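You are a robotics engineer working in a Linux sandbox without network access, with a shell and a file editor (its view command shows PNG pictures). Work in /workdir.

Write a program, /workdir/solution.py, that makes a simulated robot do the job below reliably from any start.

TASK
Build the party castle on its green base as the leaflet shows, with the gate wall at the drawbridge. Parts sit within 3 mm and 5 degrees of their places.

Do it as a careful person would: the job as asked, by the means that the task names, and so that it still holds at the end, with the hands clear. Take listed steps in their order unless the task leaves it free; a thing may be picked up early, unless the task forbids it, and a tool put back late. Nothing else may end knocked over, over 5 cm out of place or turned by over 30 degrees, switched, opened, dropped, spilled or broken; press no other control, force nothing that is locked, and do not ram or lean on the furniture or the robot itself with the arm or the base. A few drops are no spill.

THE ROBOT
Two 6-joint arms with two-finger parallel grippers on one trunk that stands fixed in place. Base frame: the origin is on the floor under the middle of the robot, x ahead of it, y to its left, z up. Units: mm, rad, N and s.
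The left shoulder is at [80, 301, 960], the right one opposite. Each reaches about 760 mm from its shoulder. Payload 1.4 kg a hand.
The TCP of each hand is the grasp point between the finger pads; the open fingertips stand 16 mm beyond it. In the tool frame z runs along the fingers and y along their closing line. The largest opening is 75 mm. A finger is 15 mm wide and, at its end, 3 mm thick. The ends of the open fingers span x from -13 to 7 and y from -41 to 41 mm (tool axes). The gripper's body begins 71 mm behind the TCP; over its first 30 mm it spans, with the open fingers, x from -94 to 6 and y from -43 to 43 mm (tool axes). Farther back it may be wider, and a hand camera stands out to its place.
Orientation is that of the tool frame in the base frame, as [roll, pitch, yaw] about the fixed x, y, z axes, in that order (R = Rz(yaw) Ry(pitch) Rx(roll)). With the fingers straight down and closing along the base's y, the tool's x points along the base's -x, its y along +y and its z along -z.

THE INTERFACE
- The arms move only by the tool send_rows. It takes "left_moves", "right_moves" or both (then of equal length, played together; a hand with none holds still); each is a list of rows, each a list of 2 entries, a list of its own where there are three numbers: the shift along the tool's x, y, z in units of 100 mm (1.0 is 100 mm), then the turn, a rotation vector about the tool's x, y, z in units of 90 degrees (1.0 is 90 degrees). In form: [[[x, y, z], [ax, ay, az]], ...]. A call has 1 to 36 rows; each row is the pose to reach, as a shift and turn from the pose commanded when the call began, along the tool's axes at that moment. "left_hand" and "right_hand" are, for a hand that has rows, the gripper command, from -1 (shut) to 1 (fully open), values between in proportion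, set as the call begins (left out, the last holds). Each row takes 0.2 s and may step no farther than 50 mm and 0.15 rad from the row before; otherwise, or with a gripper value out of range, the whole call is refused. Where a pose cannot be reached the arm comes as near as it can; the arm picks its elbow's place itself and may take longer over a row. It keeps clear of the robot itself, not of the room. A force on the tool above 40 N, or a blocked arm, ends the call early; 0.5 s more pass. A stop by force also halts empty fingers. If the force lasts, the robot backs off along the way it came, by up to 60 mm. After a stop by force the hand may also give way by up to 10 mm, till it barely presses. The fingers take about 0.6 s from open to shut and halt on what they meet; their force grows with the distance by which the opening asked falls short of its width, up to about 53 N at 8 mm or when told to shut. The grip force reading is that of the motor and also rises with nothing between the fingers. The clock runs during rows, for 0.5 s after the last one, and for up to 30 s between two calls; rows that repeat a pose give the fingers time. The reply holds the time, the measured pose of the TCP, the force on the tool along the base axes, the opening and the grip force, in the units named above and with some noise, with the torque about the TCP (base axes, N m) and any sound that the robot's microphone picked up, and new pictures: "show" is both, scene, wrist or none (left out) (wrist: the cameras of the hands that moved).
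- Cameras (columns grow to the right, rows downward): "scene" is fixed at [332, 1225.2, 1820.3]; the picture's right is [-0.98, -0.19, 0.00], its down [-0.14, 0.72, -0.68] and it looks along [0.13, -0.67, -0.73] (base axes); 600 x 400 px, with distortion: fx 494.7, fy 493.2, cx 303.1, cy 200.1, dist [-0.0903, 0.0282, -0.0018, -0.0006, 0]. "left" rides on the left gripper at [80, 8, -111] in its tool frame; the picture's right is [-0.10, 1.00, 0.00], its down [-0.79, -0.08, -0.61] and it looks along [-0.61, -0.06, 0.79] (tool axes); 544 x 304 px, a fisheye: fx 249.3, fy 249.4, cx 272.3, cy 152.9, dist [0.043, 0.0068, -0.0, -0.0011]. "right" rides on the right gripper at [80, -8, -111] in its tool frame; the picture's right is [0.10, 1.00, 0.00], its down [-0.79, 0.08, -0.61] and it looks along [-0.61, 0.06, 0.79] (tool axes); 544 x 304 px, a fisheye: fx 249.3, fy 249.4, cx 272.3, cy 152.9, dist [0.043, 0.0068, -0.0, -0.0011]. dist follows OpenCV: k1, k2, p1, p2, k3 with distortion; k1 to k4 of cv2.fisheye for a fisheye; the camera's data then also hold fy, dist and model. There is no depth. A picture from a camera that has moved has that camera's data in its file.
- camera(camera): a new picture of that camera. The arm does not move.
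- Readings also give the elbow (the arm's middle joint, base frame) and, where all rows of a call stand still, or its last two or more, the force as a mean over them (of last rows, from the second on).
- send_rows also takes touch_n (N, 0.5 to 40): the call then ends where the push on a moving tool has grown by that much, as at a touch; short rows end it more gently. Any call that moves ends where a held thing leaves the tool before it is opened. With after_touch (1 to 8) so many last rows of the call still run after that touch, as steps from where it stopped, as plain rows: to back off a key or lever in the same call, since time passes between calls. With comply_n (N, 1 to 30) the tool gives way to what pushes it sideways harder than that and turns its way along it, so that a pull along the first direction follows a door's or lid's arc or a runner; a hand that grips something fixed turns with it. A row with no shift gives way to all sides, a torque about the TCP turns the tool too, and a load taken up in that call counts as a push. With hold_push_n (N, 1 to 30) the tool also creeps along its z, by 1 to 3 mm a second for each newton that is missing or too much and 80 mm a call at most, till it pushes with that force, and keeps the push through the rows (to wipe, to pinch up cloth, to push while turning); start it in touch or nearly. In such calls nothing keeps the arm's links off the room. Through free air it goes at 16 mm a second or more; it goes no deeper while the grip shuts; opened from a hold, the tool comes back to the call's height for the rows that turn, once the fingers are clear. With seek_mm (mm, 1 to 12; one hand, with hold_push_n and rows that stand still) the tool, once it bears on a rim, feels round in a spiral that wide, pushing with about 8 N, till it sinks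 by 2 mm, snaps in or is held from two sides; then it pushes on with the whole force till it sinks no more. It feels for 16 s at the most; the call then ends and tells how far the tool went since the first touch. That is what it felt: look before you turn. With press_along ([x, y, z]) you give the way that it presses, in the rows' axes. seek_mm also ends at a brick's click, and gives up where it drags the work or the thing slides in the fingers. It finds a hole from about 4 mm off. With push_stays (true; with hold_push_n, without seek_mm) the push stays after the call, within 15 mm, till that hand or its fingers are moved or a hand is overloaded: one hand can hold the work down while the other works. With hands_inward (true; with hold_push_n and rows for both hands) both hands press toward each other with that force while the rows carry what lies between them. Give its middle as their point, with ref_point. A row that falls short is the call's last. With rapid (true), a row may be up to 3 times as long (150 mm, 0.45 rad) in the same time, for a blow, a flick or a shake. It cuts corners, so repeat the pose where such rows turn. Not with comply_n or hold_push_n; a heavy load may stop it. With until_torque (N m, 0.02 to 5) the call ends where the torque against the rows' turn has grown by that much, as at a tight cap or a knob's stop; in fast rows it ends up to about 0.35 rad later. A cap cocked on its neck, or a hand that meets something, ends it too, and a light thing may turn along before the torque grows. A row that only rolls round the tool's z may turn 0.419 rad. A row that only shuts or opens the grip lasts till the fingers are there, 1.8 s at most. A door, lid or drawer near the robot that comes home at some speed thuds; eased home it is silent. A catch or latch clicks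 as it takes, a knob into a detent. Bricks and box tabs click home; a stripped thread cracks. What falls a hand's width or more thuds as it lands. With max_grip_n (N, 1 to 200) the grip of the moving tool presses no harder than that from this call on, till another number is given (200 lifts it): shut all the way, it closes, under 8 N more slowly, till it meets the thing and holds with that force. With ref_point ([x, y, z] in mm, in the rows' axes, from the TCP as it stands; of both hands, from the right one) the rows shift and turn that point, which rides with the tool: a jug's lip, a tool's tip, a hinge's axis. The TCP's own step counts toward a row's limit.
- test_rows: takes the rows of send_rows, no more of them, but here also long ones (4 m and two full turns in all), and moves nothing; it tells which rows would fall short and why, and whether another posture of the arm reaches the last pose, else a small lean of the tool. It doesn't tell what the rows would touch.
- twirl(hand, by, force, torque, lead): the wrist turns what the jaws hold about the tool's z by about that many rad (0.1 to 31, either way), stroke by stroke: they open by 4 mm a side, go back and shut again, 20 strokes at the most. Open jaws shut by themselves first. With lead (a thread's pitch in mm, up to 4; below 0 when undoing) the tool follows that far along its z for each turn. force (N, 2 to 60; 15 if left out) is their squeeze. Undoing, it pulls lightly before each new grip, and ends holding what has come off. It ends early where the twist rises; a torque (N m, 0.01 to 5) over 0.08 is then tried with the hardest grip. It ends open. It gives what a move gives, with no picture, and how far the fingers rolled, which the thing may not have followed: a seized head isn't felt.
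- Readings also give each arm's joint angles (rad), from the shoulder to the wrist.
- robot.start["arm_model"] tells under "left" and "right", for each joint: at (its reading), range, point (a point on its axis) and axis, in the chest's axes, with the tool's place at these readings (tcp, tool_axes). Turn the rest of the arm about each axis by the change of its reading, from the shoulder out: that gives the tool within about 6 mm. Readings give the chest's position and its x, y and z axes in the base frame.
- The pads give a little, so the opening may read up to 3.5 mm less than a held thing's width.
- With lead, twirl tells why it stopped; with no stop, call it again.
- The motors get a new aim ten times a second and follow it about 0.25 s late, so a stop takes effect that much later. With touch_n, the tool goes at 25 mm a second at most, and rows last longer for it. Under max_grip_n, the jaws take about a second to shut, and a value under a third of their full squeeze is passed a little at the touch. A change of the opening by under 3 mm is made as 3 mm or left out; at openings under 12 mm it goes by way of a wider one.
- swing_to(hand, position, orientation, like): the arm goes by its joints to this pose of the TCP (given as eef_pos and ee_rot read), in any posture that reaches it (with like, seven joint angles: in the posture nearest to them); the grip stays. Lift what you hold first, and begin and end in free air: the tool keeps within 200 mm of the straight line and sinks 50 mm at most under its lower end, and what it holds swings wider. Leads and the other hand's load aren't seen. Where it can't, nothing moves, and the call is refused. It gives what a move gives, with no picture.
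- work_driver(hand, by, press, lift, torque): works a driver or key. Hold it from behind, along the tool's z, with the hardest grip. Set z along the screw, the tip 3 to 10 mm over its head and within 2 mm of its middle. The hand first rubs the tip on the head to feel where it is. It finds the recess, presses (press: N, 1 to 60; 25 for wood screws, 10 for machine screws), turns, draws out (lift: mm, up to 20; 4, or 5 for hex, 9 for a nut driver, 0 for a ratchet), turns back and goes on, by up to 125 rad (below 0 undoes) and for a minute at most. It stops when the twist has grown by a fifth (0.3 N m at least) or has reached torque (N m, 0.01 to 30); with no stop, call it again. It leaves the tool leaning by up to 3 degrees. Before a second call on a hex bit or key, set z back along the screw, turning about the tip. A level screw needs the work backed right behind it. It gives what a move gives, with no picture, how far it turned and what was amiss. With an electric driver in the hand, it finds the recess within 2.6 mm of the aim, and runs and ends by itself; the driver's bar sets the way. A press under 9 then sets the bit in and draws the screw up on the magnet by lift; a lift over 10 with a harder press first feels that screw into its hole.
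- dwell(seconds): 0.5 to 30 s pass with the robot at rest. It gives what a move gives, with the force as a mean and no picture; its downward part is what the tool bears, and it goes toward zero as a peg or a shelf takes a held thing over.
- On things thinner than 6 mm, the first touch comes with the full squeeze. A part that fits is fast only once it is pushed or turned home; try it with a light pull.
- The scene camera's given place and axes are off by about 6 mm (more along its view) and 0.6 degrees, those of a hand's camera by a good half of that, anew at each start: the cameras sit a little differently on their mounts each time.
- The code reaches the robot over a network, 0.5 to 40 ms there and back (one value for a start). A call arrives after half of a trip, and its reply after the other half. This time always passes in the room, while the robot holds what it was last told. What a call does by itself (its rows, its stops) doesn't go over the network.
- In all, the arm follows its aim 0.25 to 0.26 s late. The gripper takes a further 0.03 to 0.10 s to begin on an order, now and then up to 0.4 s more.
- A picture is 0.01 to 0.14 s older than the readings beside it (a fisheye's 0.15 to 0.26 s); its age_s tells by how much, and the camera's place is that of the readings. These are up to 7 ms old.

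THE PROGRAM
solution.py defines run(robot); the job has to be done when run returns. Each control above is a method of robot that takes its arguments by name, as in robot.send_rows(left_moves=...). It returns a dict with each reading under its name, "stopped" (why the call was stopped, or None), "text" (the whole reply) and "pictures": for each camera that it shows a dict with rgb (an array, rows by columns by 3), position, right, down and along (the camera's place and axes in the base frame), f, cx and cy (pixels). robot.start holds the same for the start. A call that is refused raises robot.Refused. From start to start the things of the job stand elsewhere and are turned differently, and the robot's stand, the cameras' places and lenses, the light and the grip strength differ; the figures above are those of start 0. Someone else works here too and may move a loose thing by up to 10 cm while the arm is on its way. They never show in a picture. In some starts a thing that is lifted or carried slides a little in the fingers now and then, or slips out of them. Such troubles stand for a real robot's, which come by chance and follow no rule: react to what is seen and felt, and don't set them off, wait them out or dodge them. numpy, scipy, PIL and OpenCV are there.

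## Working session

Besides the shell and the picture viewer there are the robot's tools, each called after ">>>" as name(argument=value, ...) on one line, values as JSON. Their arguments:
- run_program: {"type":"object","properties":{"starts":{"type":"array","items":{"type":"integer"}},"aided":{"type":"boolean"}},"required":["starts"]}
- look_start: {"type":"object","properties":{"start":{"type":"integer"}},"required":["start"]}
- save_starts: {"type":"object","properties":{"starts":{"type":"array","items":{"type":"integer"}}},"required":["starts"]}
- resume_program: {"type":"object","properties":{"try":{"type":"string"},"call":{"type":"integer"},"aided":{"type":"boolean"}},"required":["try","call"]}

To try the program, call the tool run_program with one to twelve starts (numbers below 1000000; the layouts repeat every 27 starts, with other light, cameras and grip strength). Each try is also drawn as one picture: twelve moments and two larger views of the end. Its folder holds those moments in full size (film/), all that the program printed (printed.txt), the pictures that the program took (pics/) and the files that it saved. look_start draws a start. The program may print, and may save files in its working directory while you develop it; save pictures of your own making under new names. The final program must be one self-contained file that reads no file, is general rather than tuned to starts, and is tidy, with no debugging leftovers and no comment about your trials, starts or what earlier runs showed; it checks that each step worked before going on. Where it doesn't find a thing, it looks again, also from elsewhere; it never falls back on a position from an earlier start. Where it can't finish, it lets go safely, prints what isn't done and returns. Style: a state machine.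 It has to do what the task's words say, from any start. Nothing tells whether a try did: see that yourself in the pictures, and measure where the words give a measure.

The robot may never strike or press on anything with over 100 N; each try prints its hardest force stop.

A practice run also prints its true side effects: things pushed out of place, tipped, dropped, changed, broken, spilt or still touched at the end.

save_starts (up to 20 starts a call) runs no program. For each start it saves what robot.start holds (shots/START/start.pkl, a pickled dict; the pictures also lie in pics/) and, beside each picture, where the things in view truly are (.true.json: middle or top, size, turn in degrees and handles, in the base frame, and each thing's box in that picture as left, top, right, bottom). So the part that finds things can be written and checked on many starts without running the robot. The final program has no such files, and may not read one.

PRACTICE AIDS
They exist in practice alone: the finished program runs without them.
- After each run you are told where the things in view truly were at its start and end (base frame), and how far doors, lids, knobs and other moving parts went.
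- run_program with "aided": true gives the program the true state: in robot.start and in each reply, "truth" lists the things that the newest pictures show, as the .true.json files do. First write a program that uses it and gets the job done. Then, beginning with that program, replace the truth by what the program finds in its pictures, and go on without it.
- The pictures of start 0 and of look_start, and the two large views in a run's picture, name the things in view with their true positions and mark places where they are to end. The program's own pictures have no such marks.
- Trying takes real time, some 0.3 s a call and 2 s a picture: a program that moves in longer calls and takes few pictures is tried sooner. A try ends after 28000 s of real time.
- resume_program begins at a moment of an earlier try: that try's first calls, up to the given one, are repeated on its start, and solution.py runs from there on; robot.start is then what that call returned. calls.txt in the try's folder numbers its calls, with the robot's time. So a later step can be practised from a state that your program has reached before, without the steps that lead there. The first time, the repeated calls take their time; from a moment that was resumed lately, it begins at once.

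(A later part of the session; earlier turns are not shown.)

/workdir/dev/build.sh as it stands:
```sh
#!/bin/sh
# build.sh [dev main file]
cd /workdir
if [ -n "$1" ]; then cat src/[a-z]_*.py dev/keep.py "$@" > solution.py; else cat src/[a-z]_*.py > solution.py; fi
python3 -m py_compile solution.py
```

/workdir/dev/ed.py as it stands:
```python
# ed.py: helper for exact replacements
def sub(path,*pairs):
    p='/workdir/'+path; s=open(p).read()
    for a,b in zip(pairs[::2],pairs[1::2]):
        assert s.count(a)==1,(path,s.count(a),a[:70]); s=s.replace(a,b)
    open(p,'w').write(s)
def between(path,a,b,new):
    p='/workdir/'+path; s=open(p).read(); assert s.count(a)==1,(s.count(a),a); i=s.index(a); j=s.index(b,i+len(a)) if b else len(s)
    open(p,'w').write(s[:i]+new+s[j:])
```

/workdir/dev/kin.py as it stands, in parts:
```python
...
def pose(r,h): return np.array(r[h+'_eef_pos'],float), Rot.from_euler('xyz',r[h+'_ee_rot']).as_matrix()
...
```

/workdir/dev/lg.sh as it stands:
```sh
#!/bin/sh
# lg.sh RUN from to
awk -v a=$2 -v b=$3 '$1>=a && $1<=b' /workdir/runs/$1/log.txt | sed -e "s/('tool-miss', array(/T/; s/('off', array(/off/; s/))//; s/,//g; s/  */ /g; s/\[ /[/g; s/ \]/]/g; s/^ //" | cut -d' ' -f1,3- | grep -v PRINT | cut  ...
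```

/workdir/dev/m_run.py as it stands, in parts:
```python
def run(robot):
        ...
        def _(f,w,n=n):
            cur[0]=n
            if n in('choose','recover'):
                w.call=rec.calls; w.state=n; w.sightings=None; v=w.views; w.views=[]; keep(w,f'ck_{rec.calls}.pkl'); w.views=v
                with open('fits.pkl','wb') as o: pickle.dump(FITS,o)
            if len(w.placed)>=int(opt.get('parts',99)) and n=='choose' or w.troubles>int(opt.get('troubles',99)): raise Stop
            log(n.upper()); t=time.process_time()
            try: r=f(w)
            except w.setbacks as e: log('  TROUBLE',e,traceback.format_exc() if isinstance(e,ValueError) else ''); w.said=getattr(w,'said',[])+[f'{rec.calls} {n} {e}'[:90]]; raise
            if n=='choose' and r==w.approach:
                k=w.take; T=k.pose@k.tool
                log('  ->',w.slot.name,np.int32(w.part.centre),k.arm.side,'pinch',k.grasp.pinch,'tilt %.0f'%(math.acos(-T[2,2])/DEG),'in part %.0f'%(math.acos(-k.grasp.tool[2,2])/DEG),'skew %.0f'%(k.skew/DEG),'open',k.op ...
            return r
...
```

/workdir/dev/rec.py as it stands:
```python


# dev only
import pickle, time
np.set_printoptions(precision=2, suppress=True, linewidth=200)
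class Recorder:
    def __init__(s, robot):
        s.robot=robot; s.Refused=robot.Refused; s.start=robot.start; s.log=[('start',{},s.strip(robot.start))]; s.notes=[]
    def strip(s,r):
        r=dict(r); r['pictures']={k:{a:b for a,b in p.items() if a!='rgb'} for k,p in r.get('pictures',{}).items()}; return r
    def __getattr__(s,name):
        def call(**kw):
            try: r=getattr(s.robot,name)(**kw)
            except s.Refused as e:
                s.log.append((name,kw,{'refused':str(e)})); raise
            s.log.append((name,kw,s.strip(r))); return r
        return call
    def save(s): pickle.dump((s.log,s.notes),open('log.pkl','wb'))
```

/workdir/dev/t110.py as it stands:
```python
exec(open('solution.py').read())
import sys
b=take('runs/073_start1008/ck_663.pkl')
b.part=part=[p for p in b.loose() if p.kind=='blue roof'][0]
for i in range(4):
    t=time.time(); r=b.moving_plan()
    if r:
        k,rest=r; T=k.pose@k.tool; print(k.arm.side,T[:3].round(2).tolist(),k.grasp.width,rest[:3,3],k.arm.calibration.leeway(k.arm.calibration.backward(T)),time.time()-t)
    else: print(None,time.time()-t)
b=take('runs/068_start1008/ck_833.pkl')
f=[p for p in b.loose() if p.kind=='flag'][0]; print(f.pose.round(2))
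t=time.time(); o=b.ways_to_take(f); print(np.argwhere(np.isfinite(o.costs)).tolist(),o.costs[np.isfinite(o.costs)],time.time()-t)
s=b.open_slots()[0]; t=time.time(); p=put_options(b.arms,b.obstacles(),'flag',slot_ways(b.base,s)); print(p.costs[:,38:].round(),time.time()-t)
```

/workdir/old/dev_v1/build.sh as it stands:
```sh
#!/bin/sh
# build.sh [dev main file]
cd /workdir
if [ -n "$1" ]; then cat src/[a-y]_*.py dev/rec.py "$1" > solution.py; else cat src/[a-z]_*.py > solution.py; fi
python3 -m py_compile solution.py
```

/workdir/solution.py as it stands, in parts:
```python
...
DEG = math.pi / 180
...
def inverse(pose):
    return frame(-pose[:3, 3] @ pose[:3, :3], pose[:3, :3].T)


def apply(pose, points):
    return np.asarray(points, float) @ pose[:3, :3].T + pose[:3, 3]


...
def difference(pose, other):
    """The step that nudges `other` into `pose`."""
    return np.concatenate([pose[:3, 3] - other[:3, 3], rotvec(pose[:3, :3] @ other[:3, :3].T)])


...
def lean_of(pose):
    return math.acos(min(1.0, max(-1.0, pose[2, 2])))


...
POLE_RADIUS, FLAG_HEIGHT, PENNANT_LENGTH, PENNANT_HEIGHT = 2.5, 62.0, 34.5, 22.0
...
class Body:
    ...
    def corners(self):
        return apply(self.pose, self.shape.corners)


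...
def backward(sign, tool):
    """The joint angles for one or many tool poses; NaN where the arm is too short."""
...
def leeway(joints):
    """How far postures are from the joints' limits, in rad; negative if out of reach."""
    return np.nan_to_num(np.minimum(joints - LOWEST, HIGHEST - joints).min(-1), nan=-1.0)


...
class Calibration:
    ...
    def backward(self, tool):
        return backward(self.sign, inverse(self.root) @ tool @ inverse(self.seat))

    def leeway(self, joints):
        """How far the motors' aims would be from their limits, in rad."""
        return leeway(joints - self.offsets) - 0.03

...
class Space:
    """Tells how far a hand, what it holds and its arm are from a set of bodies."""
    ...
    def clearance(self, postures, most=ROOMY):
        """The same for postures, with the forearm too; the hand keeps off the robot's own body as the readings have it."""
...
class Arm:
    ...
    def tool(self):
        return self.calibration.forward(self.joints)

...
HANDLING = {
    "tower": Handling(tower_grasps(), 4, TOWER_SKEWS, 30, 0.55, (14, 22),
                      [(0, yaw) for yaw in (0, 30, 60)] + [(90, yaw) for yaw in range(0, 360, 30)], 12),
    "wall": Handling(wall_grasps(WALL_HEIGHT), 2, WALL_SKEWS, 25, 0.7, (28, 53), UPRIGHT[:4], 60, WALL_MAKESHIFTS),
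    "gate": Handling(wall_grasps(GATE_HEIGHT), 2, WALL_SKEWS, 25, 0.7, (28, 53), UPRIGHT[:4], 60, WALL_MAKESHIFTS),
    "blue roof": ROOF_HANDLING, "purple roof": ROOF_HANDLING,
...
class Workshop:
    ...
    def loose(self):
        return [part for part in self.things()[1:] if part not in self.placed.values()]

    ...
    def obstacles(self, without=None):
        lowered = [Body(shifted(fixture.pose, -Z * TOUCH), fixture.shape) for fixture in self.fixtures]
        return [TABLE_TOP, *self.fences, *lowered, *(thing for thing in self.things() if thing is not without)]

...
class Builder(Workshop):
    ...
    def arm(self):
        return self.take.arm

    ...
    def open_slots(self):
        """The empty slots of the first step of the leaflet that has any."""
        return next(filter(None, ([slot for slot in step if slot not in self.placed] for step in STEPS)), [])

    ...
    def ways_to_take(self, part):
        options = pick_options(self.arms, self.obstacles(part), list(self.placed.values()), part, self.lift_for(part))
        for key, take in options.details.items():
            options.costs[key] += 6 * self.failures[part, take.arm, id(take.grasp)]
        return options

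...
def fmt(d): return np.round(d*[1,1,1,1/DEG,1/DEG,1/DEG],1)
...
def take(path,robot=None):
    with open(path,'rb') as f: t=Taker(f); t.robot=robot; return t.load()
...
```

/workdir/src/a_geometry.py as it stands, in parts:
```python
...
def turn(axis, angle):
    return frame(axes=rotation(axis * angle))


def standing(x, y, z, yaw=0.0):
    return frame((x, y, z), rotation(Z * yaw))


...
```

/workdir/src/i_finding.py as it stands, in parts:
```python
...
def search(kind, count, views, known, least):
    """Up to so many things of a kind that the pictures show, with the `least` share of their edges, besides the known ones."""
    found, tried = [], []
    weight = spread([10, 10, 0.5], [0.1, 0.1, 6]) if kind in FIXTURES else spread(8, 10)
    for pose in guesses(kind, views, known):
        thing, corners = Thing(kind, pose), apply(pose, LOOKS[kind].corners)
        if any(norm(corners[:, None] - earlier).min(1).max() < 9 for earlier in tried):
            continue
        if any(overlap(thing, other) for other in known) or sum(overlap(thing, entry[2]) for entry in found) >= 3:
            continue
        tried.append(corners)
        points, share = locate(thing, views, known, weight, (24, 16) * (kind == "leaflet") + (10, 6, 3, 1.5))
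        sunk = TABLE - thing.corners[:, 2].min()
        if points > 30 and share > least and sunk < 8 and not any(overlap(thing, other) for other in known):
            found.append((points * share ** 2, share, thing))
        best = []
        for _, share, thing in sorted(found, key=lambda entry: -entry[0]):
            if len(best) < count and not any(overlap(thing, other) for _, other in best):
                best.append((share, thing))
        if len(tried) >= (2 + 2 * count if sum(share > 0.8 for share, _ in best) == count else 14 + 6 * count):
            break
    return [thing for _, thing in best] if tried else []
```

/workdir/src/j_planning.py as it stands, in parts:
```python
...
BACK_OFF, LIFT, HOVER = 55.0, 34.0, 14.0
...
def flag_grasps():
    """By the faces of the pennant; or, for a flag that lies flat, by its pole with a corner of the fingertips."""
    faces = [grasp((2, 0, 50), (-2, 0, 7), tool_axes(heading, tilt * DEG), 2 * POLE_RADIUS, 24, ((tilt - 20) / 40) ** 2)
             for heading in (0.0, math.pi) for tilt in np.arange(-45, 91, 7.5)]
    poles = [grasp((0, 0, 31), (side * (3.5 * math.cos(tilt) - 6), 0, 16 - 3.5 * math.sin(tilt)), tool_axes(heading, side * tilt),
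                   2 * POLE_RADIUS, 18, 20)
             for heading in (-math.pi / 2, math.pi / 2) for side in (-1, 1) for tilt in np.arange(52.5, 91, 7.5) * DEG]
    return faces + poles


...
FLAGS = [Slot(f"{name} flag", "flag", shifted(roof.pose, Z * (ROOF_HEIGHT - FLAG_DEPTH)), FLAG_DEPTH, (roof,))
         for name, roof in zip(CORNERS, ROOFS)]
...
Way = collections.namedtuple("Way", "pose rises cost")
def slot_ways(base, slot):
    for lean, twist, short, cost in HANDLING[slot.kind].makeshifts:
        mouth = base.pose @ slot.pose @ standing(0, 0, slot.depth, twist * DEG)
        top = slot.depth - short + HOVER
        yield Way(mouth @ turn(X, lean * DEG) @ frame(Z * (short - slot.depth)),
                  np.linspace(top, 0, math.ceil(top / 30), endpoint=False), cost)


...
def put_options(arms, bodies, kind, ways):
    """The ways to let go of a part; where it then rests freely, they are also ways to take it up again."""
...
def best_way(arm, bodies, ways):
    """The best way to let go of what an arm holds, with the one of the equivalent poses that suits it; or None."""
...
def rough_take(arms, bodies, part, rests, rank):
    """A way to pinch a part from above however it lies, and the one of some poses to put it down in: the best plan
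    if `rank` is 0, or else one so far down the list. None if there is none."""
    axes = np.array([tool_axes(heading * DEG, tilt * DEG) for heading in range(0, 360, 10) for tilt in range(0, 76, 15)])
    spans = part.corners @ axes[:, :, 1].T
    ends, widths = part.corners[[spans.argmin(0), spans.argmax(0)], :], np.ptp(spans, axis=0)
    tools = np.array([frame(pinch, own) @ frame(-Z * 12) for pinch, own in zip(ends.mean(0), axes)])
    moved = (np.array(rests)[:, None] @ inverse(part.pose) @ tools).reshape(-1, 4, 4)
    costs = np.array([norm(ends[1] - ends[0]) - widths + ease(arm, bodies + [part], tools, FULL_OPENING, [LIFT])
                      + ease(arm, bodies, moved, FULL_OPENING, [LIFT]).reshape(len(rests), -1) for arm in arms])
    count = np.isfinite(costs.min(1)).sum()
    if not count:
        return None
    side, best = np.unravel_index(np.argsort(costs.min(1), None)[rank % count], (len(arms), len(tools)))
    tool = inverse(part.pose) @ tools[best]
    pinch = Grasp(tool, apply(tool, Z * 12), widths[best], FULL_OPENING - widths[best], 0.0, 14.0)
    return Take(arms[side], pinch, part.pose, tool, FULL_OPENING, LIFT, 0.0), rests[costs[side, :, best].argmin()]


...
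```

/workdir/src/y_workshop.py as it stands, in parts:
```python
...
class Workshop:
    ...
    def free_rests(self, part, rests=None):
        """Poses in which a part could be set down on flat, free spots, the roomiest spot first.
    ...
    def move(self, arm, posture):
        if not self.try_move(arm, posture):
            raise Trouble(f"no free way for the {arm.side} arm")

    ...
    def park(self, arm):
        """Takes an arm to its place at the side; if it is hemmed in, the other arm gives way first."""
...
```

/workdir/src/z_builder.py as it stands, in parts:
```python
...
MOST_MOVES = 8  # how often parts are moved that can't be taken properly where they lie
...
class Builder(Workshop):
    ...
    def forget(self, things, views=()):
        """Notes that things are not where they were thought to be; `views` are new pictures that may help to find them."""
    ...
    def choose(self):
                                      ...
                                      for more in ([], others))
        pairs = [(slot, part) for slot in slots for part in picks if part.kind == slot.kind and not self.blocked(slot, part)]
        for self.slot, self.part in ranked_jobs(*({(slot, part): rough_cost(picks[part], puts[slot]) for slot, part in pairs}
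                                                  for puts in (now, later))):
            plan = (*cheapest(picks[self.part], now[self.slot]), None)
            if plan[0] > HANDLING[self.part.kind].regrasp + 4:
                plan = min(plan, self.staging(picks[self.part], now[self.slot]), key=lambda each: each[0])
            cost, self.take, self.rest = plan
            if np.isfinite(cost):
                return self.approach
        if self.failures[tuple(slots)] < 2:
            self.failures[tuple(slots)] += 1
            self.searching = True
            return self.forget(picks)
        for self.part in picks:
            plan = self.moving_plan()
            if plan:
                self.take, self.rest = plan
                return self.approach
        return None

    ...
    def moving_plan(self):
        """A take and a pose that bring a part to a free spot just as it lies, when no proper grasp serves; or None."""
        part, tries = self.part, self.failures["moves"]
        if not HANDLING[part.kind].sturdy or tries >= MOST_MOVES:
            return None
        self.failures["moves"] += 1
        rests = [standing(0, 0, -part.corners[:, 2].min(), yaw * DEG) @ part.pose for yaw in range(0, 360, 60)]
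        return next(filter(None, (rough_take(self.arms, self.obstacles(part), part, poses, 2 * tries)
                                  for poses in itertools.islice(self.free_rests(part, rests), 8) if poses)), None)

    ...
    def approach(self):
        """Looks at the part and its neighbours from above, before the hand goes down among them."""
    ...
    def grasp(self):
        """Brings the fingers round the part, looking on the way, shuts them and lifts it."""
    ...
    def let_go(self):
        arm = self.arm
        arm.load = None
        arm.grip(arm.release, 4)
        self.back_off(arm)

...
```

```bash
cd /workdir && python3 - <<'E'
exec(open('dev/ed.py').read())
p='src/j_planning.py'
sub(p,'''for heading in range(0, 360, 10) for tilt in range(0, 76, 15)])
    spans''','''for heading in range(0, 360, 10) for tilt in range(0, 65, 4)])
    spans''')
E
dev/build.sh dev/m_run.py; python3 dev/t110.py | head -4
```

```text
left [[-0.36, -0.77, 0.53, 704.09], [-0.43, 0.64, 0.64, 469.19], [-0.83, -0.0, -0.56, 764.2]] 55.27633127846653 [416.78 412.37 769.43] 0.2035412041814025 0.3346695899963379
left [[-0.36, -0.77, 0.53, 704.09], [-0.43, 0.64, 0.64, 469.19], [-0.83, -0.0, -0.56, 764.2]] 55.27633127846653 [416.78 412.37 769.43] 0.2035412041814025 0.2649977207183838
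left [[-0.36, -0.77, 0.53, 704.09], [-0.43, 0.64, 0.64, 469.19], [-0.83, -0.0, -0.56, 764.2]] 55.27633127846653 [416.78 412.37 769.43] 0.2035412041814025 0.25119709968566895
left [[-0.36, -0.77, 0.53, 704.09], [-0.43, 0.64, 0.64, 469.19], [-0.83, -0.0, -0.56, 764.2]] 55.27633127846653 [416.78 412.37 769.43] 0.2035412041814025 0.24435997009277344
```

```bash
cd /workdir && echo "parts=12 troubles=8 views=1 resume=/workdir/runs/073_start1008/ck_663.pkl" > dev/options.txt; dev/build.sh dev/m_run.py; grep -c . runs/073_start1008/calls.txt; tail -4 runs/073_start1008/calls.txt
```

```text
665
662 1086.7 s send_rows
663 1086.8 s camera
664 1091.8 s send_rows
665 1092.5 s swing_to
```

>>> resume_program(try="073_start1008", call=663, aided=true)

```text
start 1008: the program ran to its end; ended at 1173 s after 57 calls; force stops 0; side effects: none; picture: runs/074_start1008/film.png
truly, at the start (base frame, mm): castle base middle [501.0, 48.0, 739.0], turned 71.0 degrees; castle tower middle [448.0, 581.0, 785.0], turned -156.0 degrees; castle wall middle [501.0, -193.0, 770.0], turned -89.0 degrees; tower roof middle [664.0, 397.0, 757.0], turned -89.0 degrees; castle flag middle [387.0, 263.0, 769.0], turned -90.0 degrees; castle tower middle [541.0, 358.0, 794.0], turned -14.0 degrees; castle wall middle [377.0, -195.0, 770.0], turned -89.0 degrees; tower roof middle [381.0, -319.0, 766.0], turned 29.0 degrees; castle flag middle [449.0, 263.0, 769.0], turned -90.0 degrees; castle tower middle [655.0, 601.0, 785.0], turned 37.0 degrees; castle wall middle [563.0, -193.0, 770.0], turned -89.0 degrees; tower roof middle [691.0, -371.0, 757.0], turned 15.0 degrees; castle flag middle [511.0, 263.0, 769.0], turned -90.0 degrees; castle tower middle [488.0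, 463.0, 794.0], turned -90.0 degrees; gate wall middle [439.0, -194.0, 778.0], turned -89.0 degrees; tower roof middle [387.0, 429.0, 766.0], turned -164.0 degrees
truly, at the end (base frame, mm): castle base middle [501.0, 48.0, 739.0], turned 71.0 degrees; castle tower middle [452.0, 139.0, 795.0], turned 71.0 degrees; castle wall middle [430.0, 73.0, 779.0], turned -108.0 degrees; tower roof middle [407.0, 7.0, 867.0], turned -119.0 degrees; castle flag middle [387.0, 263.0, 769.0], turned -90.0 degrees; castle tower middle [539.0, -39.0, 795.0], turned -109.0 degrees; castle wall middle [517.0, 116.0, 779.0], turned -19.0 degrees; tower roof middle [539.0, -39.0, 867.0], turned -176.0 degrees; castle flag middle [449.0, 263.0, 769.0], turned -90.0 degrees; castle tower middle [407.0, 6.0, 795.0], turned -20.0 degrees; castle wall middle [473.0, -17.0, 779.0], turned 161.0 degrees; tower roof middle [452.0, 139.0, 867.0], turned 73.0 degrees; castle flag middle [511.0, 263.0, 769.0], turned -90.0 degrees; castle tower middle [585.0, 93.0, 795.0], turned -109.0 degrees; gate wall middle [562.0, 26.0, 787.0], turned -109.0 degrees; tower roof middle [584.0, 94.0, 867.0], turned -168.0 degrees
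12 placed
```

```bash
cd /workdir && dev/lg.sh 074_start1008 0 2000 220 | head -120
```

```text
663 CHOOSE
663 -> back left roof [716 493 748] left pinch [0. -0. 6.5] tilt 56 in part 161 skew 0 open 75.0 rest (array([416 412 769] dtype=int32) 117) cpu 1
663 APPROACH
666 GRASP
666 confirm blue roof True [1.6 -0.1 -3.2 2.1 0.4 0.] 78:79 T[-126.3 4.9 149.6 0.2 22.5 -16.2] true [5 7 2] L115
668 confirm blue roof True [-0.7 1.4 0.4 -0.2 0.4 0.] 78:79/42:48 T[-13.1 -22.2 47.1 0.3 -0.2 -0.4] true [6 5 2] L115
670 confirm blue roof True [-0.2 0.9 0.7 -0.5 -0.3 0.] 79:80/42:48/39:48 T[-3.6 -5. 20.5 0.6 -0. 0.3] true [6 5 1] L115
672 confirm blue roof True [1. -1.5 -2.3 0.1 -0. 0.] 79:80/44:48/39:48/25:48 T[1.8 1.8 4.3 -0.1 -0.1 0.2] true [5 6 4] L115
678 trim F [5.8 0.6 -1.]
679 grip 0 -> 52.1 F [-5.2 -0.6 1.1]
681 grip 0 -> 52.1 F [8.1 0.5 -3.9] sag 1.6
681 CHOOSE
681 SET_DOWN
684 grip 73.27633127846653 -> 73.0 F [-3.6 0.4 2.7]
686 confirm blue roof True [0.1 1.1 -2.1 -0. -1. -1.4] 44:45 true [6 4 2] L115
686 CHOOSE
686 -> back left roof [425 435 757] left pinch [0. 0. 11.21] tilt 36 in part 82 skew 0 open 75.0 rest None cpu 0
686 APPROACH
689 GRASP
689 confirm blue roof True [-2.2 -0.7 -0.2 0.1 -0.5 0.] 81:81 T[-19.3 28.2 162.5 14.1 -16.5 -8.5] true [8 5 0] L115
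691 confirm blue roof True [0.9 -0.4 -0.3 0.6 0.2 0.] 81:81/80:80 T[0.2 16.2 53. 0.1 -0.5 -0.6] true [7 5 0] L115
693 confirm blue roof True [-0. 0.7 0. 0.3 0.3 0.] 80:80/80:80/80:80 T[-0.2 6.5 19.5 0.1 -0.4 -0.3] true [7 4 0] L115
695 confirm blue roof True [-0. -0.3 -0.1 0.2 0.1 -0.] 80:80/80:80/80:80/80:81 T[-0.2 0.2 1. 0.1 -0.1 -0.2] true [8 5 0] L115
696 grip 0 -> 52.4 F [3.3 2.1 1.7]
698 grip 0 -> 52.4 F [0.1 -0.2 -2.3] sag 2.3
698 CHOOSE
698 CARRY
699 POST_OBSERVER
702 LINE_UP
704 castle base 0:0/77:87 [-0.1 0.2 -0.1] part 74:76/67:72 cam 0.8 0.8 true [11 4 -1] L0
705 shake_to F [1.4 1.3 -1.4]
707 castle base 0:0/78:88 [-0.4 -0.3 0.] part 68:69/60:69 cam 1.5 0.6 true [11 4 -1] L1
707 miss [0.17 1.58 0.4 0.27 -0.07] h 8.1 hold [-0.6 -0. 0.9 -0. -0.8 -0.2]
708 shake [5 6]
710 castle base 0:0/78:88 [0.1 0.2 0.] part 66:68/58:70 cam 1.2 1.0 true [11 4 -1] L1
710 miss [-0.19 -0.03 -0.02 0.45 -0.37] h 8.0 hold [-0.6 -0.1 0.8 -0. -0.7 -0.3]
711 dip F [-2.6 2.9 4.]
713 castle base 0:0/77:87 [-0.1 -0.1 -0.] part 53:54/62:70 cam 1.1 1.1 off [0.2 0.7 1.9 0.1 1.4 -75.4] true [12 4 -1] L1
713 PUSH_HOME
716 castle base 0:0/77:88 [0. -0.2 0.1] part 52:54/65:70 cam 1.1 0.5 off [-0.1 0.6 1.3 -0. -0.8 -74.8] true [12 5 -1] L1
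717 grip 72.0 -> 72.4 F [-0.3 0.5 0.7]
718 CHECK_PLACE
720 castle base 0:0/78:88 [-0.1 -0.2 -0.] part 56:57/87:93 cam 0.9 1.6 off [0.1 0.7 0.8 0. -0.2 -0.4] true [11 5 -1] L0
720 END placed 12 troubles 2 cpu 6
```

```bash
cd /workdir && echo "parts=99 troubles=8 views=1 resume=/workdir/runs/068_start1008/ck_833.pkl" > dev/options.txt; dev/build.sh dev/m_run.py
```

```text
(no output)
```

>>> resume_program(try="068_start1008", call=833, aided=true)

```text
start 1008: the program ran to its end; ended at 1372 s after 21 calls; force stops 0; side effects: none; picture: runs/075_start1008/film.png
truly, at the start (base frame, mm): castle base middle [501.0, 48.0, 739.0], turned 71.0 degrees; castle tower middle [448.0, 581.0, 785.0], turned -156.0 degrees; castle wall middle [501.0, -193.0, 770.0], turned -89.0 degrees; tower roof middle [664.0, 397.0, 757.0], turned -89.0 degrees; castle flag middle [387.0, 263.0, 769.0], turned -90.0 degrees; castle tower middle [541.0, 358.0, 794.0], turned -14.0 degrees; castle wall middle [377.0, -195.0, 770.0], turned -89.0 degrees; tower roof middle [381.0, -319.0, 766.0], turned 29.0 degrees; castle flag middle [449.0, 263.0, 769.0], turned -90.0 degrees; castle tower middle [655.0, 601.0, 785.0], turned 37.0 degrees; castle wall middle [563.0, -193.0, 770.0], turned -89.0 degrees; tower roof middle [691.0, -371.0, 757.0], turned 15.0 degrees; castle flag middle [511.0, 263.0, 769.0], turned -90.0 degrees; castle tower middle [488.0, 463.0, 794.0], turned -90.0 degrees; gate wall middle [439.0, -194.0, 778.0], turned -89.0 degrees; tower roof middle [387.0, 429.0, 766.0], turned -164.0 degrees
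truly, at the end (base frame, mm): castle base middle [501.0, 48.0, 739.0], turned 71.0 degrees; castle tower middle [452.0, 139.0, 795.0], turned 71.0 degrees; castle wall middle [430.0, 71.0, 779.0], turned -109.0 degrees; tower roof middle [584.0, 93.0, 867.0], turned -122.0 degrees; castle flag middle [412.0, 22.0, 904.0], turned 72.0 degrees; castle tower middle [408.0, 6.0, 795.0], turned 161.0 degrees; castle wall middle [518.0, 116.0, 779.0], turned -19.0 degrees; tower roof middle [539.0, -39.0, 867.0], turned 37.0 degrees; castle flag middle [598.0, 102.0, 904.0], turned 31.0 degrees; castle tower middle [539.0, -39.0, 795.0], turned -19.0 degrees; castle wall middle [473.0, -16.0, 779.0], turned 160.0 degrees; tower roof middle [452.0, 139.0, 867.0], turned 114.0 degrees; castle flag middle [457.0, 155.0, 904.0], turned 71.0 degrees; castle tower middle [585.0, 93.0, 795.0], turned -109.0 degrees; gate wall middle [562.0, 28.0, 787.0], turned -108.0 degrees; tower roof middle [407.0, 6.0, 867.0], turned 101.0 degrees
15 placed
```

```bash
cd /workdir && dev/lg.sh 075_start1008 0 2000 220 | head -120
```

```text
833 CHOOSE
833 -> front left flag [538 199 738] left pinch [0. 0. 31.] tilt 24 in part 52 skew 16 open 35.0 rest None cpu 1
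833 APPROACH
836 GRASP
836 confirm flag True [-1.6 1.4 -2.1 2.7 -0.6 -2.1] 105:126 T[-40.8 123.3 154.7 -2.4 1.2 26.7] true [-80 -47 168] L4 Y-157
838 confirm flag True [3.8 -3.4 -2.6 -0.6 -3.9 0.4] 107:126/117:126 T[-10.2 6.7 55.2 0.6 4. -0.8] true [-83 -43 173] L4 Y-158
840 confirm flag True [0.8 1. -0.1 0.1 0.4 0.3] 103:124/115:125/99:123 T[-5.3 3.1 20.3 -0.1 -0.3 -0.2] true [-84 -44 173] L4 Y-158
842 confirm flag True [-0.1 -0.3 0.4 0.1 0.5 0.1] 107:126/117:126/103:124/92:123 T[4.3 -0.7 5. -0.2 -1.1 -0.3] true [-84 -44 172] L4 Y-158
848 trim F [-7.4 2.4 5.6]
849 grip 0 -> 0.0 F [-2.8 0.2 5.8]
850 grip 0 -> 0.0 F [-2.6 1.4 5.5]
850 TROUBLE the fingers stop at 0.0 mm on the flag 
850 RECOVER
852 CHOOSE
852 FINISH
854 END placed 15 troubles 1 cpu 3
```

```bash
cd /workdir && python3 dev/ov.py 075_start1008 835 838 840 842 -s 1.5 -n 2; ls runs/075_start1008; cat > dev/t112.py <<'E'
exec(open('solution.py').read())
b=take('runs/075_start1008/ck_850.pkl')
f=b.part; print(f.pose.round(2), f.corners[:,2].min(), b.take.tool.round(2))
a=b.arm; print(a.tool.round(2)); print(fmt(difference(a.tool,f.pose@b.take.tool)))
print((inverse(a.tool)@f.pose).round(2))
print('tips',apply(a.tool,[(x,y,16) for x in(-5.8,6.15) for y in(-17,0,17)]).round(1))
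print('pole',apply(f.pose,[(0,0,z) for z in(0,31,62)]).round(1), apply(f.pose,(34,0,51)).round(1))
E
python3 dev/t112.py
```

```text
calls.txt
ck_833.pkl
ck_850.pkl
ck_852.pkl
end.pkl
film
film.png
fits.pkl
log.txt
pics
printed.txt
solution.py
[[ -0.61  -0.05  -0.79 575.19]
 [ -0.71  -0.4    0.58 192.35]
 [ -0.34   0.92   0.21 730.87]
 [  0.     0.     0.     1.  ]] 728.2751674034259 [[ 0.17 -0.96  0.22 -3.54]
 [-0.59 -0.28 -0.76 12.35]
 [ 0.79  0.   -0.61 35.98]
 [ 0.    0.    0.    1.  ]]
[[ -0.69   0.59   0.41 554.8 ]
 [  0.58   0.8   -0.18 215.84]
 [ -0.43   0.11  -0.89 752.61]
 [  0.     0.     0.     1.  ]]
[ 6.4  5.   1.7  1.2 -1.4  0.4]
[[  0.16  -0.59   0.79 -18.2 ]
 [ -0.97  -0.25   0.01  -8.93]
 [  0.19  -0.77  -0.61  32.08]
 [  0.     0.     0.     1.  ]]
tips [[555.2 196.  739. ]
 [565.3 209.6 740.8]
 [575.5 223.1 742.7]
 [547.  202.9 733.8]
 [557.1 216.4 735.6]
 [567.2 230.  737.5]]
pole [[575.2 192.4 730.9]
 [550.7 210.3 737.3]
 [526.3 228.3 743.7]] [514.1 197.7 729.8]
```

View /workdir/viz/a.png

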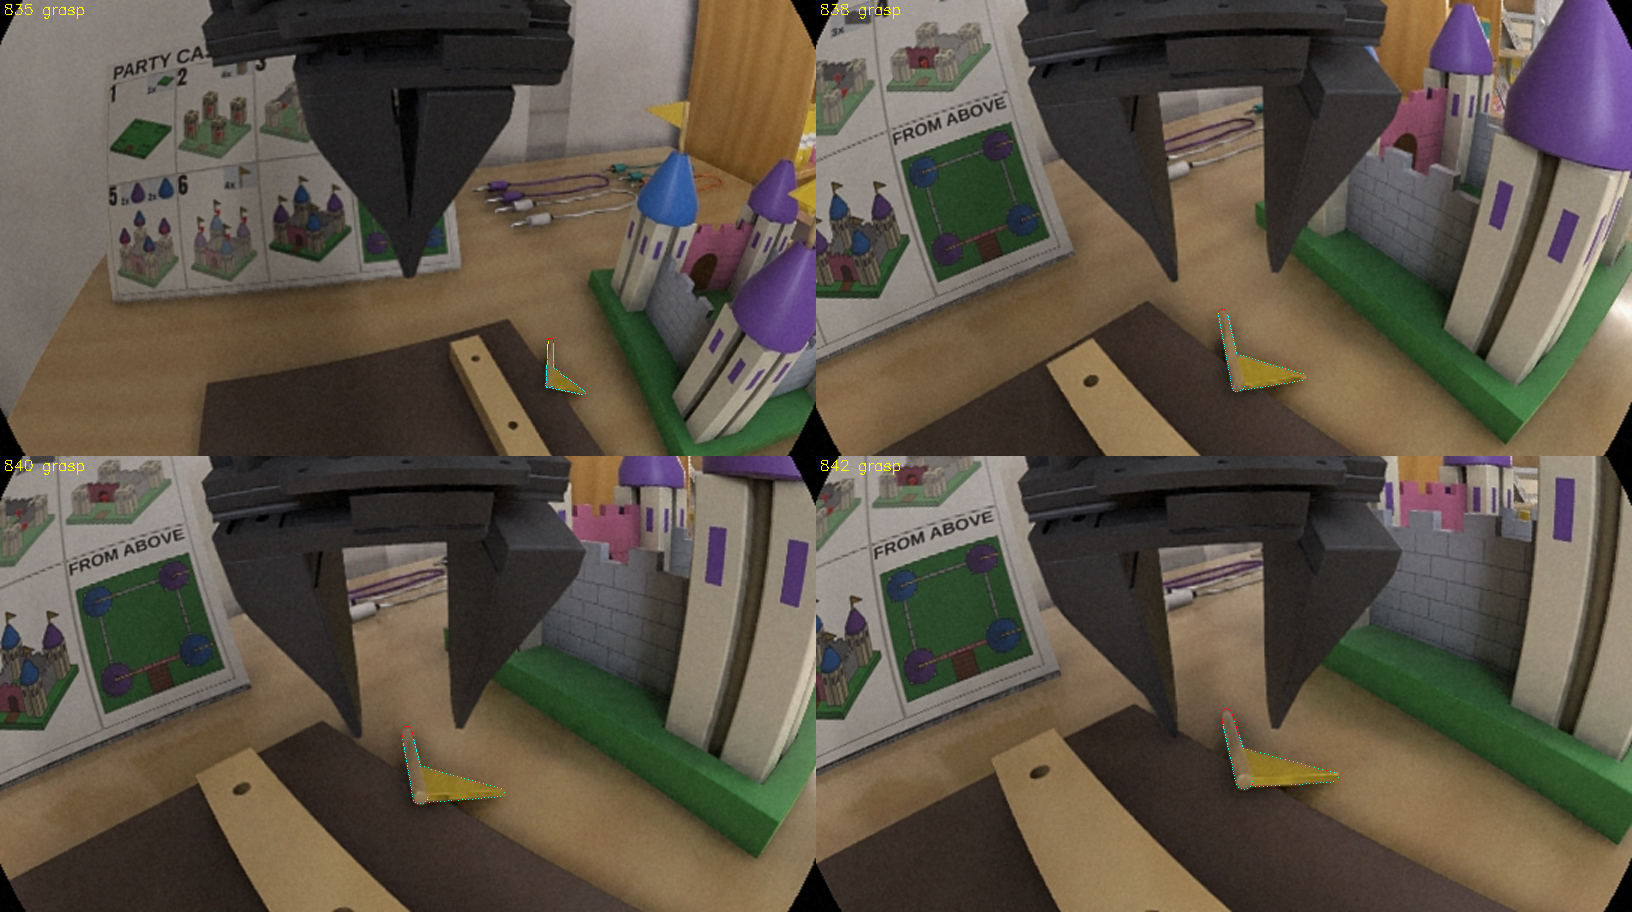

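```bash
cd /workdir && python3 - <<'E'
exec(open('dev/ed.py').read())
p='src/z_builder.py'
sub(p,'''            if np.isfinite(cost):
                return self.approach
        if self.failures[tuple(slots)] < 2:
            self.failures[tuple(slots)] += 1
''','''            if np.isfinite(cost):
                self.failures["plans"] = 0
                return self.approach
        if self.failures["plans"] < 2:
            self.failures["plans"] += 1
''')
sub(p,'''            if plan:
                self.take, self.rest = plan
''','''            if plan:
                self.failures["plans"], (self.take, self.rest) = 1, plan
''')
E
echo "parts=99 troubles=8 views=1 resume=/workdir/runs/075_start1008/ck_852.pkl" > dev/options.txt; dev/build.sh dev/m_run.py
```

```text
(no output)
```

>>> resume_program(try="075_start1008", call=852, aided=true)

```text
start 1008: the program ran to its end; ended at 1442 s after 44 calls; force stops 0; side effects: none; picture: runs/076_start1008/film.png
truly, at the start (base frame, mm): castle base middle [501.0, 48.0, 739.0], turned 71.0 degrees; castle tower middle [448.0, 581.0, 785.0], turned -156.0 degrees; castle wall middle [501.0, -193.0, 770.0], turned -89.0 degrees; tower roof middle [664.0, 397.0, 757.0], turned -89.0 degrees; castle flag middle [387.0, 263.0, 769.0], turned -90.0 degrees; castle tower middle [541.0, 358.0, 794.0], turned -14.0 degrees; castle wall middle [377.0, -195.0, 770.0], turned -89.0 degrees; tower roof middle [381.0, -319.0, 766.0], turned 29.0 degrees; castle flag middle [449.0, 263.0, 769.0], turned -90.0 degrees; castle tower middle [655.0, 601.0, 785.0], turned 37.0 degrees; castle wall middle [563.0, -193.0, 770.0], turned -89.0 degrees; tower roof middle [691.0, -371.0, 757.0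], turned 15.0 degrees; castle flag middle [511.0, 263.0, 769.0], turned -90.0 degrees; castle tower middle [488.0, 463.0, 794.0], turned -90.0 degrees; gate wall middle [439.0, -194.0, 778.0], turned -89.0 degrees; tower roof middle [387.0, 429.0, 766.0], turned -164.0 degrees
truly, at the end (base frame, mm): castle base middle [501.0, 48.0, 739.0], turned 71.0 degrees; castle tower middle [452.0, 139.0, 795.0], turned 71.0 degrees; castle wall middle [430.0, 71.0, 779.0], turned -109.0 degrees; tower roof middle [584.0, 93.0, 867.0], turned -122.0 degrees; castle flag middle [412.0, 22.0, 904.0], turned 72.0 degrees; castle tower middle [408.0, 6.0, 795.0], turned 161.0 degrees; castle wall middle [518.0, 116.0, 779.0], turned -19.0 degrees; tower roof middle [539.0, -39.0, 867.0], turned 37.0 degrees; castle flag middle [598.0, 102.0, 904.0], turned 31.0 degrees; castle tower middle [539.0, -39.0, 795.0], turned -19.0 degrees; castle wall middle [473.0, -16.0, 779.0], turned 160.0 degrees; tower roof middle [452.0, 139.0, 867.0], turned 114.0 degrees; castle flag middle [457.0, 155.0, 904.0], turned 71.0 degrees; castle tower middle [585.0, 93.0, 795.0], turned -109.0 degrees; gate wall middle [562.0, 28.0, 787.0], turned -108.0 degrees; tower roof middle [407.0, 6.0, 867.0], turned 101.0 degrees
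15 placed
```

```bash
cd /workdir && dev/lg.sh 076_start1008 0 2000 220 | head -120
```

```text
852 CHOOSE
852 CHOOSE
852 TAKE_STOCK
859 found flag[508 205 778]L90 [('leaflet' [735 434]) ('rack' [457 -254]) ('stand' [471 356])] missing {}
859 CHOOSE
859 -> front left flag [508 205 778] left pinch [2. 0. 50.] tilt 34 in part 90 skew 56 open 71.0 rest None cpu 1
859 APPROACH
862 GRASP
862 confirm flag None [0. 0. 0. 0. 0. 0.] 0:138 T[10.2 80.7 148.1 14. -30.7 -40.6] true [-51 -51 126] L4 Y164
864 confirm flag False [0. 0. 0. 0. 0. 0.] 3:132/0:138 T[6.3 15.5 51.2 0.5 -1.6 -0.5] true [-51 -51 126] L4 Y164
865 CHOOSE
865 TAKE_STOCK
872 found flag[548 191 732]L90 [('leaflet' [735 434]) ('rack' [457 -254]) ('stand' [471 356])] missing {}
872 CHOOSE
872 CHOOSE
872 TAKE_STOCK
877 found flag[509 207 762]L74 [('leaflet' [735 434]) ('rack' [457 -254]) ('stand' [471 356])] missing {}
877 CHOOSE
877 -> front left flag [509 207 762] left pinch [0. 0. 31.] tilt 29 in part 75 skew 16 open 35.0 rest None cpu 1
877 APPROACH
879 GONE [('flag' [509 207 762] 'true [-53 -53 141] L4 Y163')]
879 CHOOSE
879 TAKE_STOCK
884 found flag[546 191 732]L90 [('leaflet' [735 434]) ('rack' [457 -254]) ('stand' [471 356])] missing {}
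884 CHOOSE
884 CHOOSE
884 TAKE_STOCK
889 found flag[548 194 743]L87 [('leaflet' [735 434]) ('rack' [457 -254]) ('stand' [471 356])] missing {}
889 CHOOSE
889 CHOOSE
889 TAKE_STOCK
894 found flag[545 192 732]L90 [('leaflet' [735 434]) ('rack' [457 -254]) ('stand' [471 356])] missing {}
894 CHOOSE
894 FINISH
896 END placed 15 troubles 1 cpu 10
```

```bash
cd /workdir && python3 dev/ov.py 076_start1008 864 870 872 894 -s 1.3 -n 2; cat > dev/t113.py <<'E'
exec(open('solution.py').read())
b=take('runs/076_start1008/ck_894.pkl')
f=[p for p in b.loose() if p.kind=='flag'][0]; print(f.pose.round(2))
o=b.ways_to_take(f); print(np.argwhere(np.isfinite(o.costs)).tolist(),o.costs[np.isfinite(o.costs)])
h=HANDLING['flag']; arm=b.arms[0]
for i in range(38,len(h.grasps)):
    T=f.pose@h.tools[i]
    if T[2,2]>0: continue
    j=arm.calibration.backward(T); lw=arm.calibration.leeway(j)
    print(i,T[:3,2].round(2),round(lw,2),[(getattr(x,'kind','-'),round(c,1)) for x in b.obstacles() if (c:=Space(arm,[x],h.openings[i]).clearance([np.nan_to_num(j)],12)[0])<6])
E
python3 dev/t113.py
```

```text
[[ -0.05   0.    -1.   577.17]
 [ -1.    -0.     0.05 206.87]
 [ -0.     1.     0.   732.5 ]
 [  0.     0.     0.     1.  ]]
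[] []
44 [ 0.61 -0.03 -0.79] -0.95 [('-', np.float64(-2.6)), ('-', np.float64(-8.2)), ('base', np.float64(-3.3)), ('tower', np.float64(1.1)), ('flag', np.float64(-4.5)), ('flag', np.float64(-1.4))]
45 [ 0.5  -0.03 -0.87] -0.95 [('-', np.float64(2.1)), ('-', np.float64(-3.2)), ('base', np.float64(2.7)), ('tower', np.float64(1.0)), ('flag', np.float64(-12.7)), ('flag', np.float64(0.5))]
46 [ 0.38 -0.02 -0.92] -0.95 [('-', np.float64(2.1)), ('-', np.float64(-2.9)), ('base', np.float64(5.8)), ('tower', np.float64(1.1)), ('flag', np.float64(-11.5)), ('flag', np.float64(1.4))]
47 [ 0.26 -0.01 -0.97] -0.95 [('-', np.float64(2.1)), ('-', np.float64(-1.7)), ('tower', np.float64(1.9)), ('flag', np.float64(-27.9)), ('flag', np.float64(2.8))]
48 [ 0.13 -0.01 -0.99] -0.95 [('-', np.float64(2.0)), ('-', np.float64(-0.6)), ('purple roof', np.float64(2.0)), ('tower', np.float64(5.5)), ('flag', np.float64(-15.7)), ('flag', np.float64(4.0))]
49 [-0.  0. -1.] -0.96 [('-', np.float64(2.0)), ('-', np.float64(0.3)), ('purple roof', np.float64(4.9)), ('flag', np.float64(-6.3)), ('flag', np.float64(5.0))]
50 [ 0.61 -0.03 -0.79] 0.95 [('-', np.float64(1.9)), ('-', np.float64(-1.5)), ('flag', np.float64(-22.8)), ('flag', np.float64(5.4))]
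51 [ 0.5  -0.03 -0.87] 1.13 [('-', np.float64(1.9)), ('-', np.float64(-0.9)), ('flag', np.float64(-10.9))]
52 [ 0.38 -0.02 -0.92] 0.98 [('-', np.float64(1.9)), ('-', np.float64(-0.4)), ('flag', np.float64(-2.4))]
53 [ 0.26 -0.01 -0.97] 0.72 [('-', np.float64(2.0)), ('-', np.float64(-0.1))]
54 [ 0.13 -0.01 -0.99] 0.37 [('-', np.float64(2.0)), ('-', np.float64(0.2))]
55 [-0.  0. -1.] -1.03 []
```

View /workdir/viz/a.png

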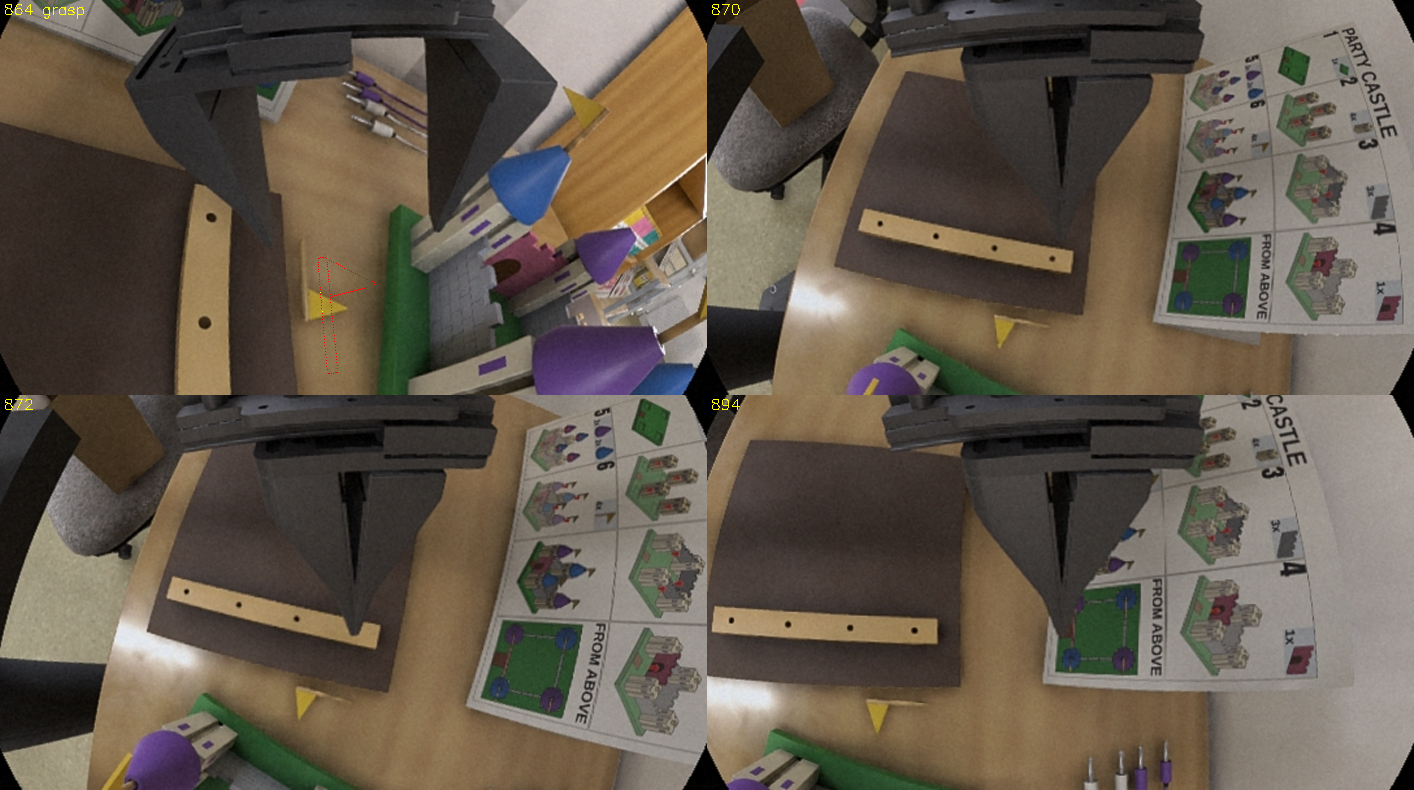

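```bash
cd /workdir && python3 - <<'E'
exec(open('dev/ed.py').read())
sub('src/i_finding.py','''share > least and sunk < 8 and''','''share > least and -30 < sunk < 8 and''')
sub('src/j_planning.py','''                   2 * POLE_RADIUS, 18, 20)
             for heading in (-math.pi / 2, math.pi / 2) for side in (-1, 1) for tilt in np.arange(52.5, 91, 7.5) * DEG]''','''                   2 * POLE_RADIUS, spare, 29 - spare / 2) for spare in (18, 10)
             for heading in (-math.pi / 2, math.pi / 2) for side in (-1, 1) for tilt in np.arange(52.5, 91, 7.5) * DEG]''')
E
echo "parts=99 troubles=8 views=1 resume=/workdir/runs/076_start1008/ck_894x.pkl" > dev/options.txt; dev/build.sh dev/m_run.py; cat > dev/t113.py <<'E'
exec(open('solution.py').read())
b=take('runs/076_start1008/ck_894.pkl')
f=[p for p in b.loose() if p.kind=='flag'][0]
o=b.ways_to_take(f); print(np.argwhere(np.isfinite(o.costs)).tolist(),o.costs[np.isfinite(o.costs)])
s=b.open_slots()[0]; t=time.time(); p=put_options(b.arms,b.obstacles(),'flag',slot_ways(b.base,s)); print(p.costs[:,62:].round(),time.time()-t)
E
python3 dev/t113.py; cp runs/076_start1008/ck_894.pkl runs/076_start1008/ck_894x.pkl
```

```text
[[0, 77], [0, 78]] [25.96 26.36]
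[[inf inf inf inf inf inf 34. 34. 35. 35. 36. 36. 43. inf inf inf inf inf 45. 46. 46. 46. 51. 51.]
 [45. 44. 52. inf inf inf 34. 34. 35. 35. 35. 36. 54. 52. 60. inf inf inf 42. 42. 42. 42. 43. 43.]] 0.5033707618713379
```

```bash
cd /workdir && python3 - <<'E'
exec(open('dev/ed.py').read())
sub('src/z_builder.py','''        if not HANDLING[part.kind].sturdy or tries >= MOST_MOVES:''','''        if tries >= MOST_MOVES or not (HANDLING[part.kind].sturdy or lean_of(part.pose) > 45 * DEG):''')
E
dev/build.sh dev/m_run.py; cat > dev/t113.py <<'E'
exec(open('solution.py').read())
b=take('runs/076_start1008/ck_894.pkl')
b.part=f=[p for p in b.loose() if p.kind=='flag'][0]
for i in range(3):
    t=time.time(); r=b.moving_plan()
    if r:
        k,rest=r; T=k.pose@k.tool; print(k.arm.side,T[:3].round(2).tolist(),k.grasp.width,k.grasp.pinch,rest[:3].round(2).tolist(),time.time()-t)
    else: print(None,time.time()-t)
E
python3 dev/t113.py
```

```text
None 1.6263399124145508
None 0.973358154296875
None 1.041602373123169
```

```bash
cd /workdir && cat > dev/x_drop.py <<'E'

def experiment(b):
    slot=[s for s in FLAGS if s in b.placed and s.name.startswith('back left')][0]
    b.part=part=b.placed.pop(slot); b.slot=slot
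    o=b.ways_to_take(part); c=o.costs+2*o.handling.costs; b.take=o.details[np.unravel_index(c.argmin(),c.shape)]; b.rest=None
    s=b.approach(); s=s()
    arm=b.arm
    rests=[standing(0,0,14,y*DEG)@turn(X,25*DEG) for y in range(0,360,30)]
    way=next(filter(None,(best_way(arm,b.obstacles(),[Way(p,[LIFT],0.) for p in poses]) for poses in b.free_rests(part,rests) if poses)))
    b.move(arm,arm.calibration.backward(way.pose@inverse(arm.hold))); b.let_go(); b.forget([part]); b.park(arm)
    b.run(b.choose)
E
echo "parts=15 troubles=8 views=1 resume=/workdir/runs/075_start1008/ck_852.pkl" > dev/options.txt; dev/build.sh dev/m_run.py dev/x_drop.py; sed -i "s/if len(w.placed)>=int(opt.get('parts',99)) and n=='choose'/if len(w.placed)>=int(opt.get('parts',99)) and n=='choose'/" dev/m_run.py
```

```text
(no output)
```

>>> resume_program(try="075_start1008", call=852, aided=true)

```text
start 1008: the program ran to its end; ended at 1870 s after 269 calls; force stops 0; side effects: none; picture: runs/077_start1008/film.png
truly, at the start (base frame, mm): castle base middle [501.0, 48.0, 739.0], turned 71.0 degrees; castle tower middle [448.0, 581.0, 785.0], turned -156.0 degrees; castle wall middle [501.0, -193.0, 770.0], turned -89.0 degrees; tower roof middle [664.0, 397.0, 757.0], turned -89.0 degrees; castle flag middle [387.0, 263.0, 769.0], turned -90.0 degrees; castle tower middle [541.0, 358.0, 794.0], turned -14.0 degrees; castle wall middle [377.0, -195.0, 770.0], turned -89.0 degrees; tower roof middle [381.0, -319.0, 766.0], turned 29.0 degrees; castle flag middle [449.0, 263.0, 769.0], turned -90.0 degrees; castle tower middle [655.0, 601.0, 785.0], turned 37.0 degrees; castle wall middle [563.0, -193.0, 770.0], turned -89.0 degrees; tower roof middle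 [691.0, -371.0, 757.0], turned 15.0 degrees; castle flag middle [511.0, 263.0, 769.0], turned -90.0 degrees; castle tower middle [488.0, 463.0, 794.0], turned -90.0 degrees; gate wall middle [439.0, -194.0, 778.0], turned -89.0 degrees; tower roof middle [387.0, 429.0, 766.0], turned -164.0 degrees
truly, at the end (base frame, mm): castle base middle [501.0, 48.0, 739.0], turned 71.0 degrees; castle tower middle [452.0, 139.0, 795.0], turned 71.0 degrees; castle wall middle [430.0, 72.0, 779.0], turned -109.0 degrees; tower roof middle [584.0, 93.0, 867.0], turned -122.0 degrees; castle flag middle [423.0, 12.0, 904.0], turned 18.0 degrees; castle tower middle [408.0, 6.0, 795.0], turned 161.0 degrees; castle wall middle [518.0, 116.0, 779.0], turned -19.0 degrees; tower roof middle [539.0, -39.0, 867.0], turned 37.0 degrees; castle flag middle [598.0, 102.0, 904.0], turned 31.0 degrees; castle tower middle [539.0, -39.0, 795.0], turned -19.0 degrees; castle wall middle [474.0, -17.0, 779.0], turned 161.0 degrees; tower roof middle [452.0, 139.0, 867.0], turned 114.0 degrees; castle flag middle [457.0, 155.0, 904.0], turned 71.0 degrees; castle tower middle [585.0, 93.0, 795.0], turned -109.0 degrees; gate wall middle [562.0, 28.0, 787.0], turned -108.0 degrees; tower roof middle [407.0, 6.0, 867.0], turned 100.0 degrees
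15 placed
```

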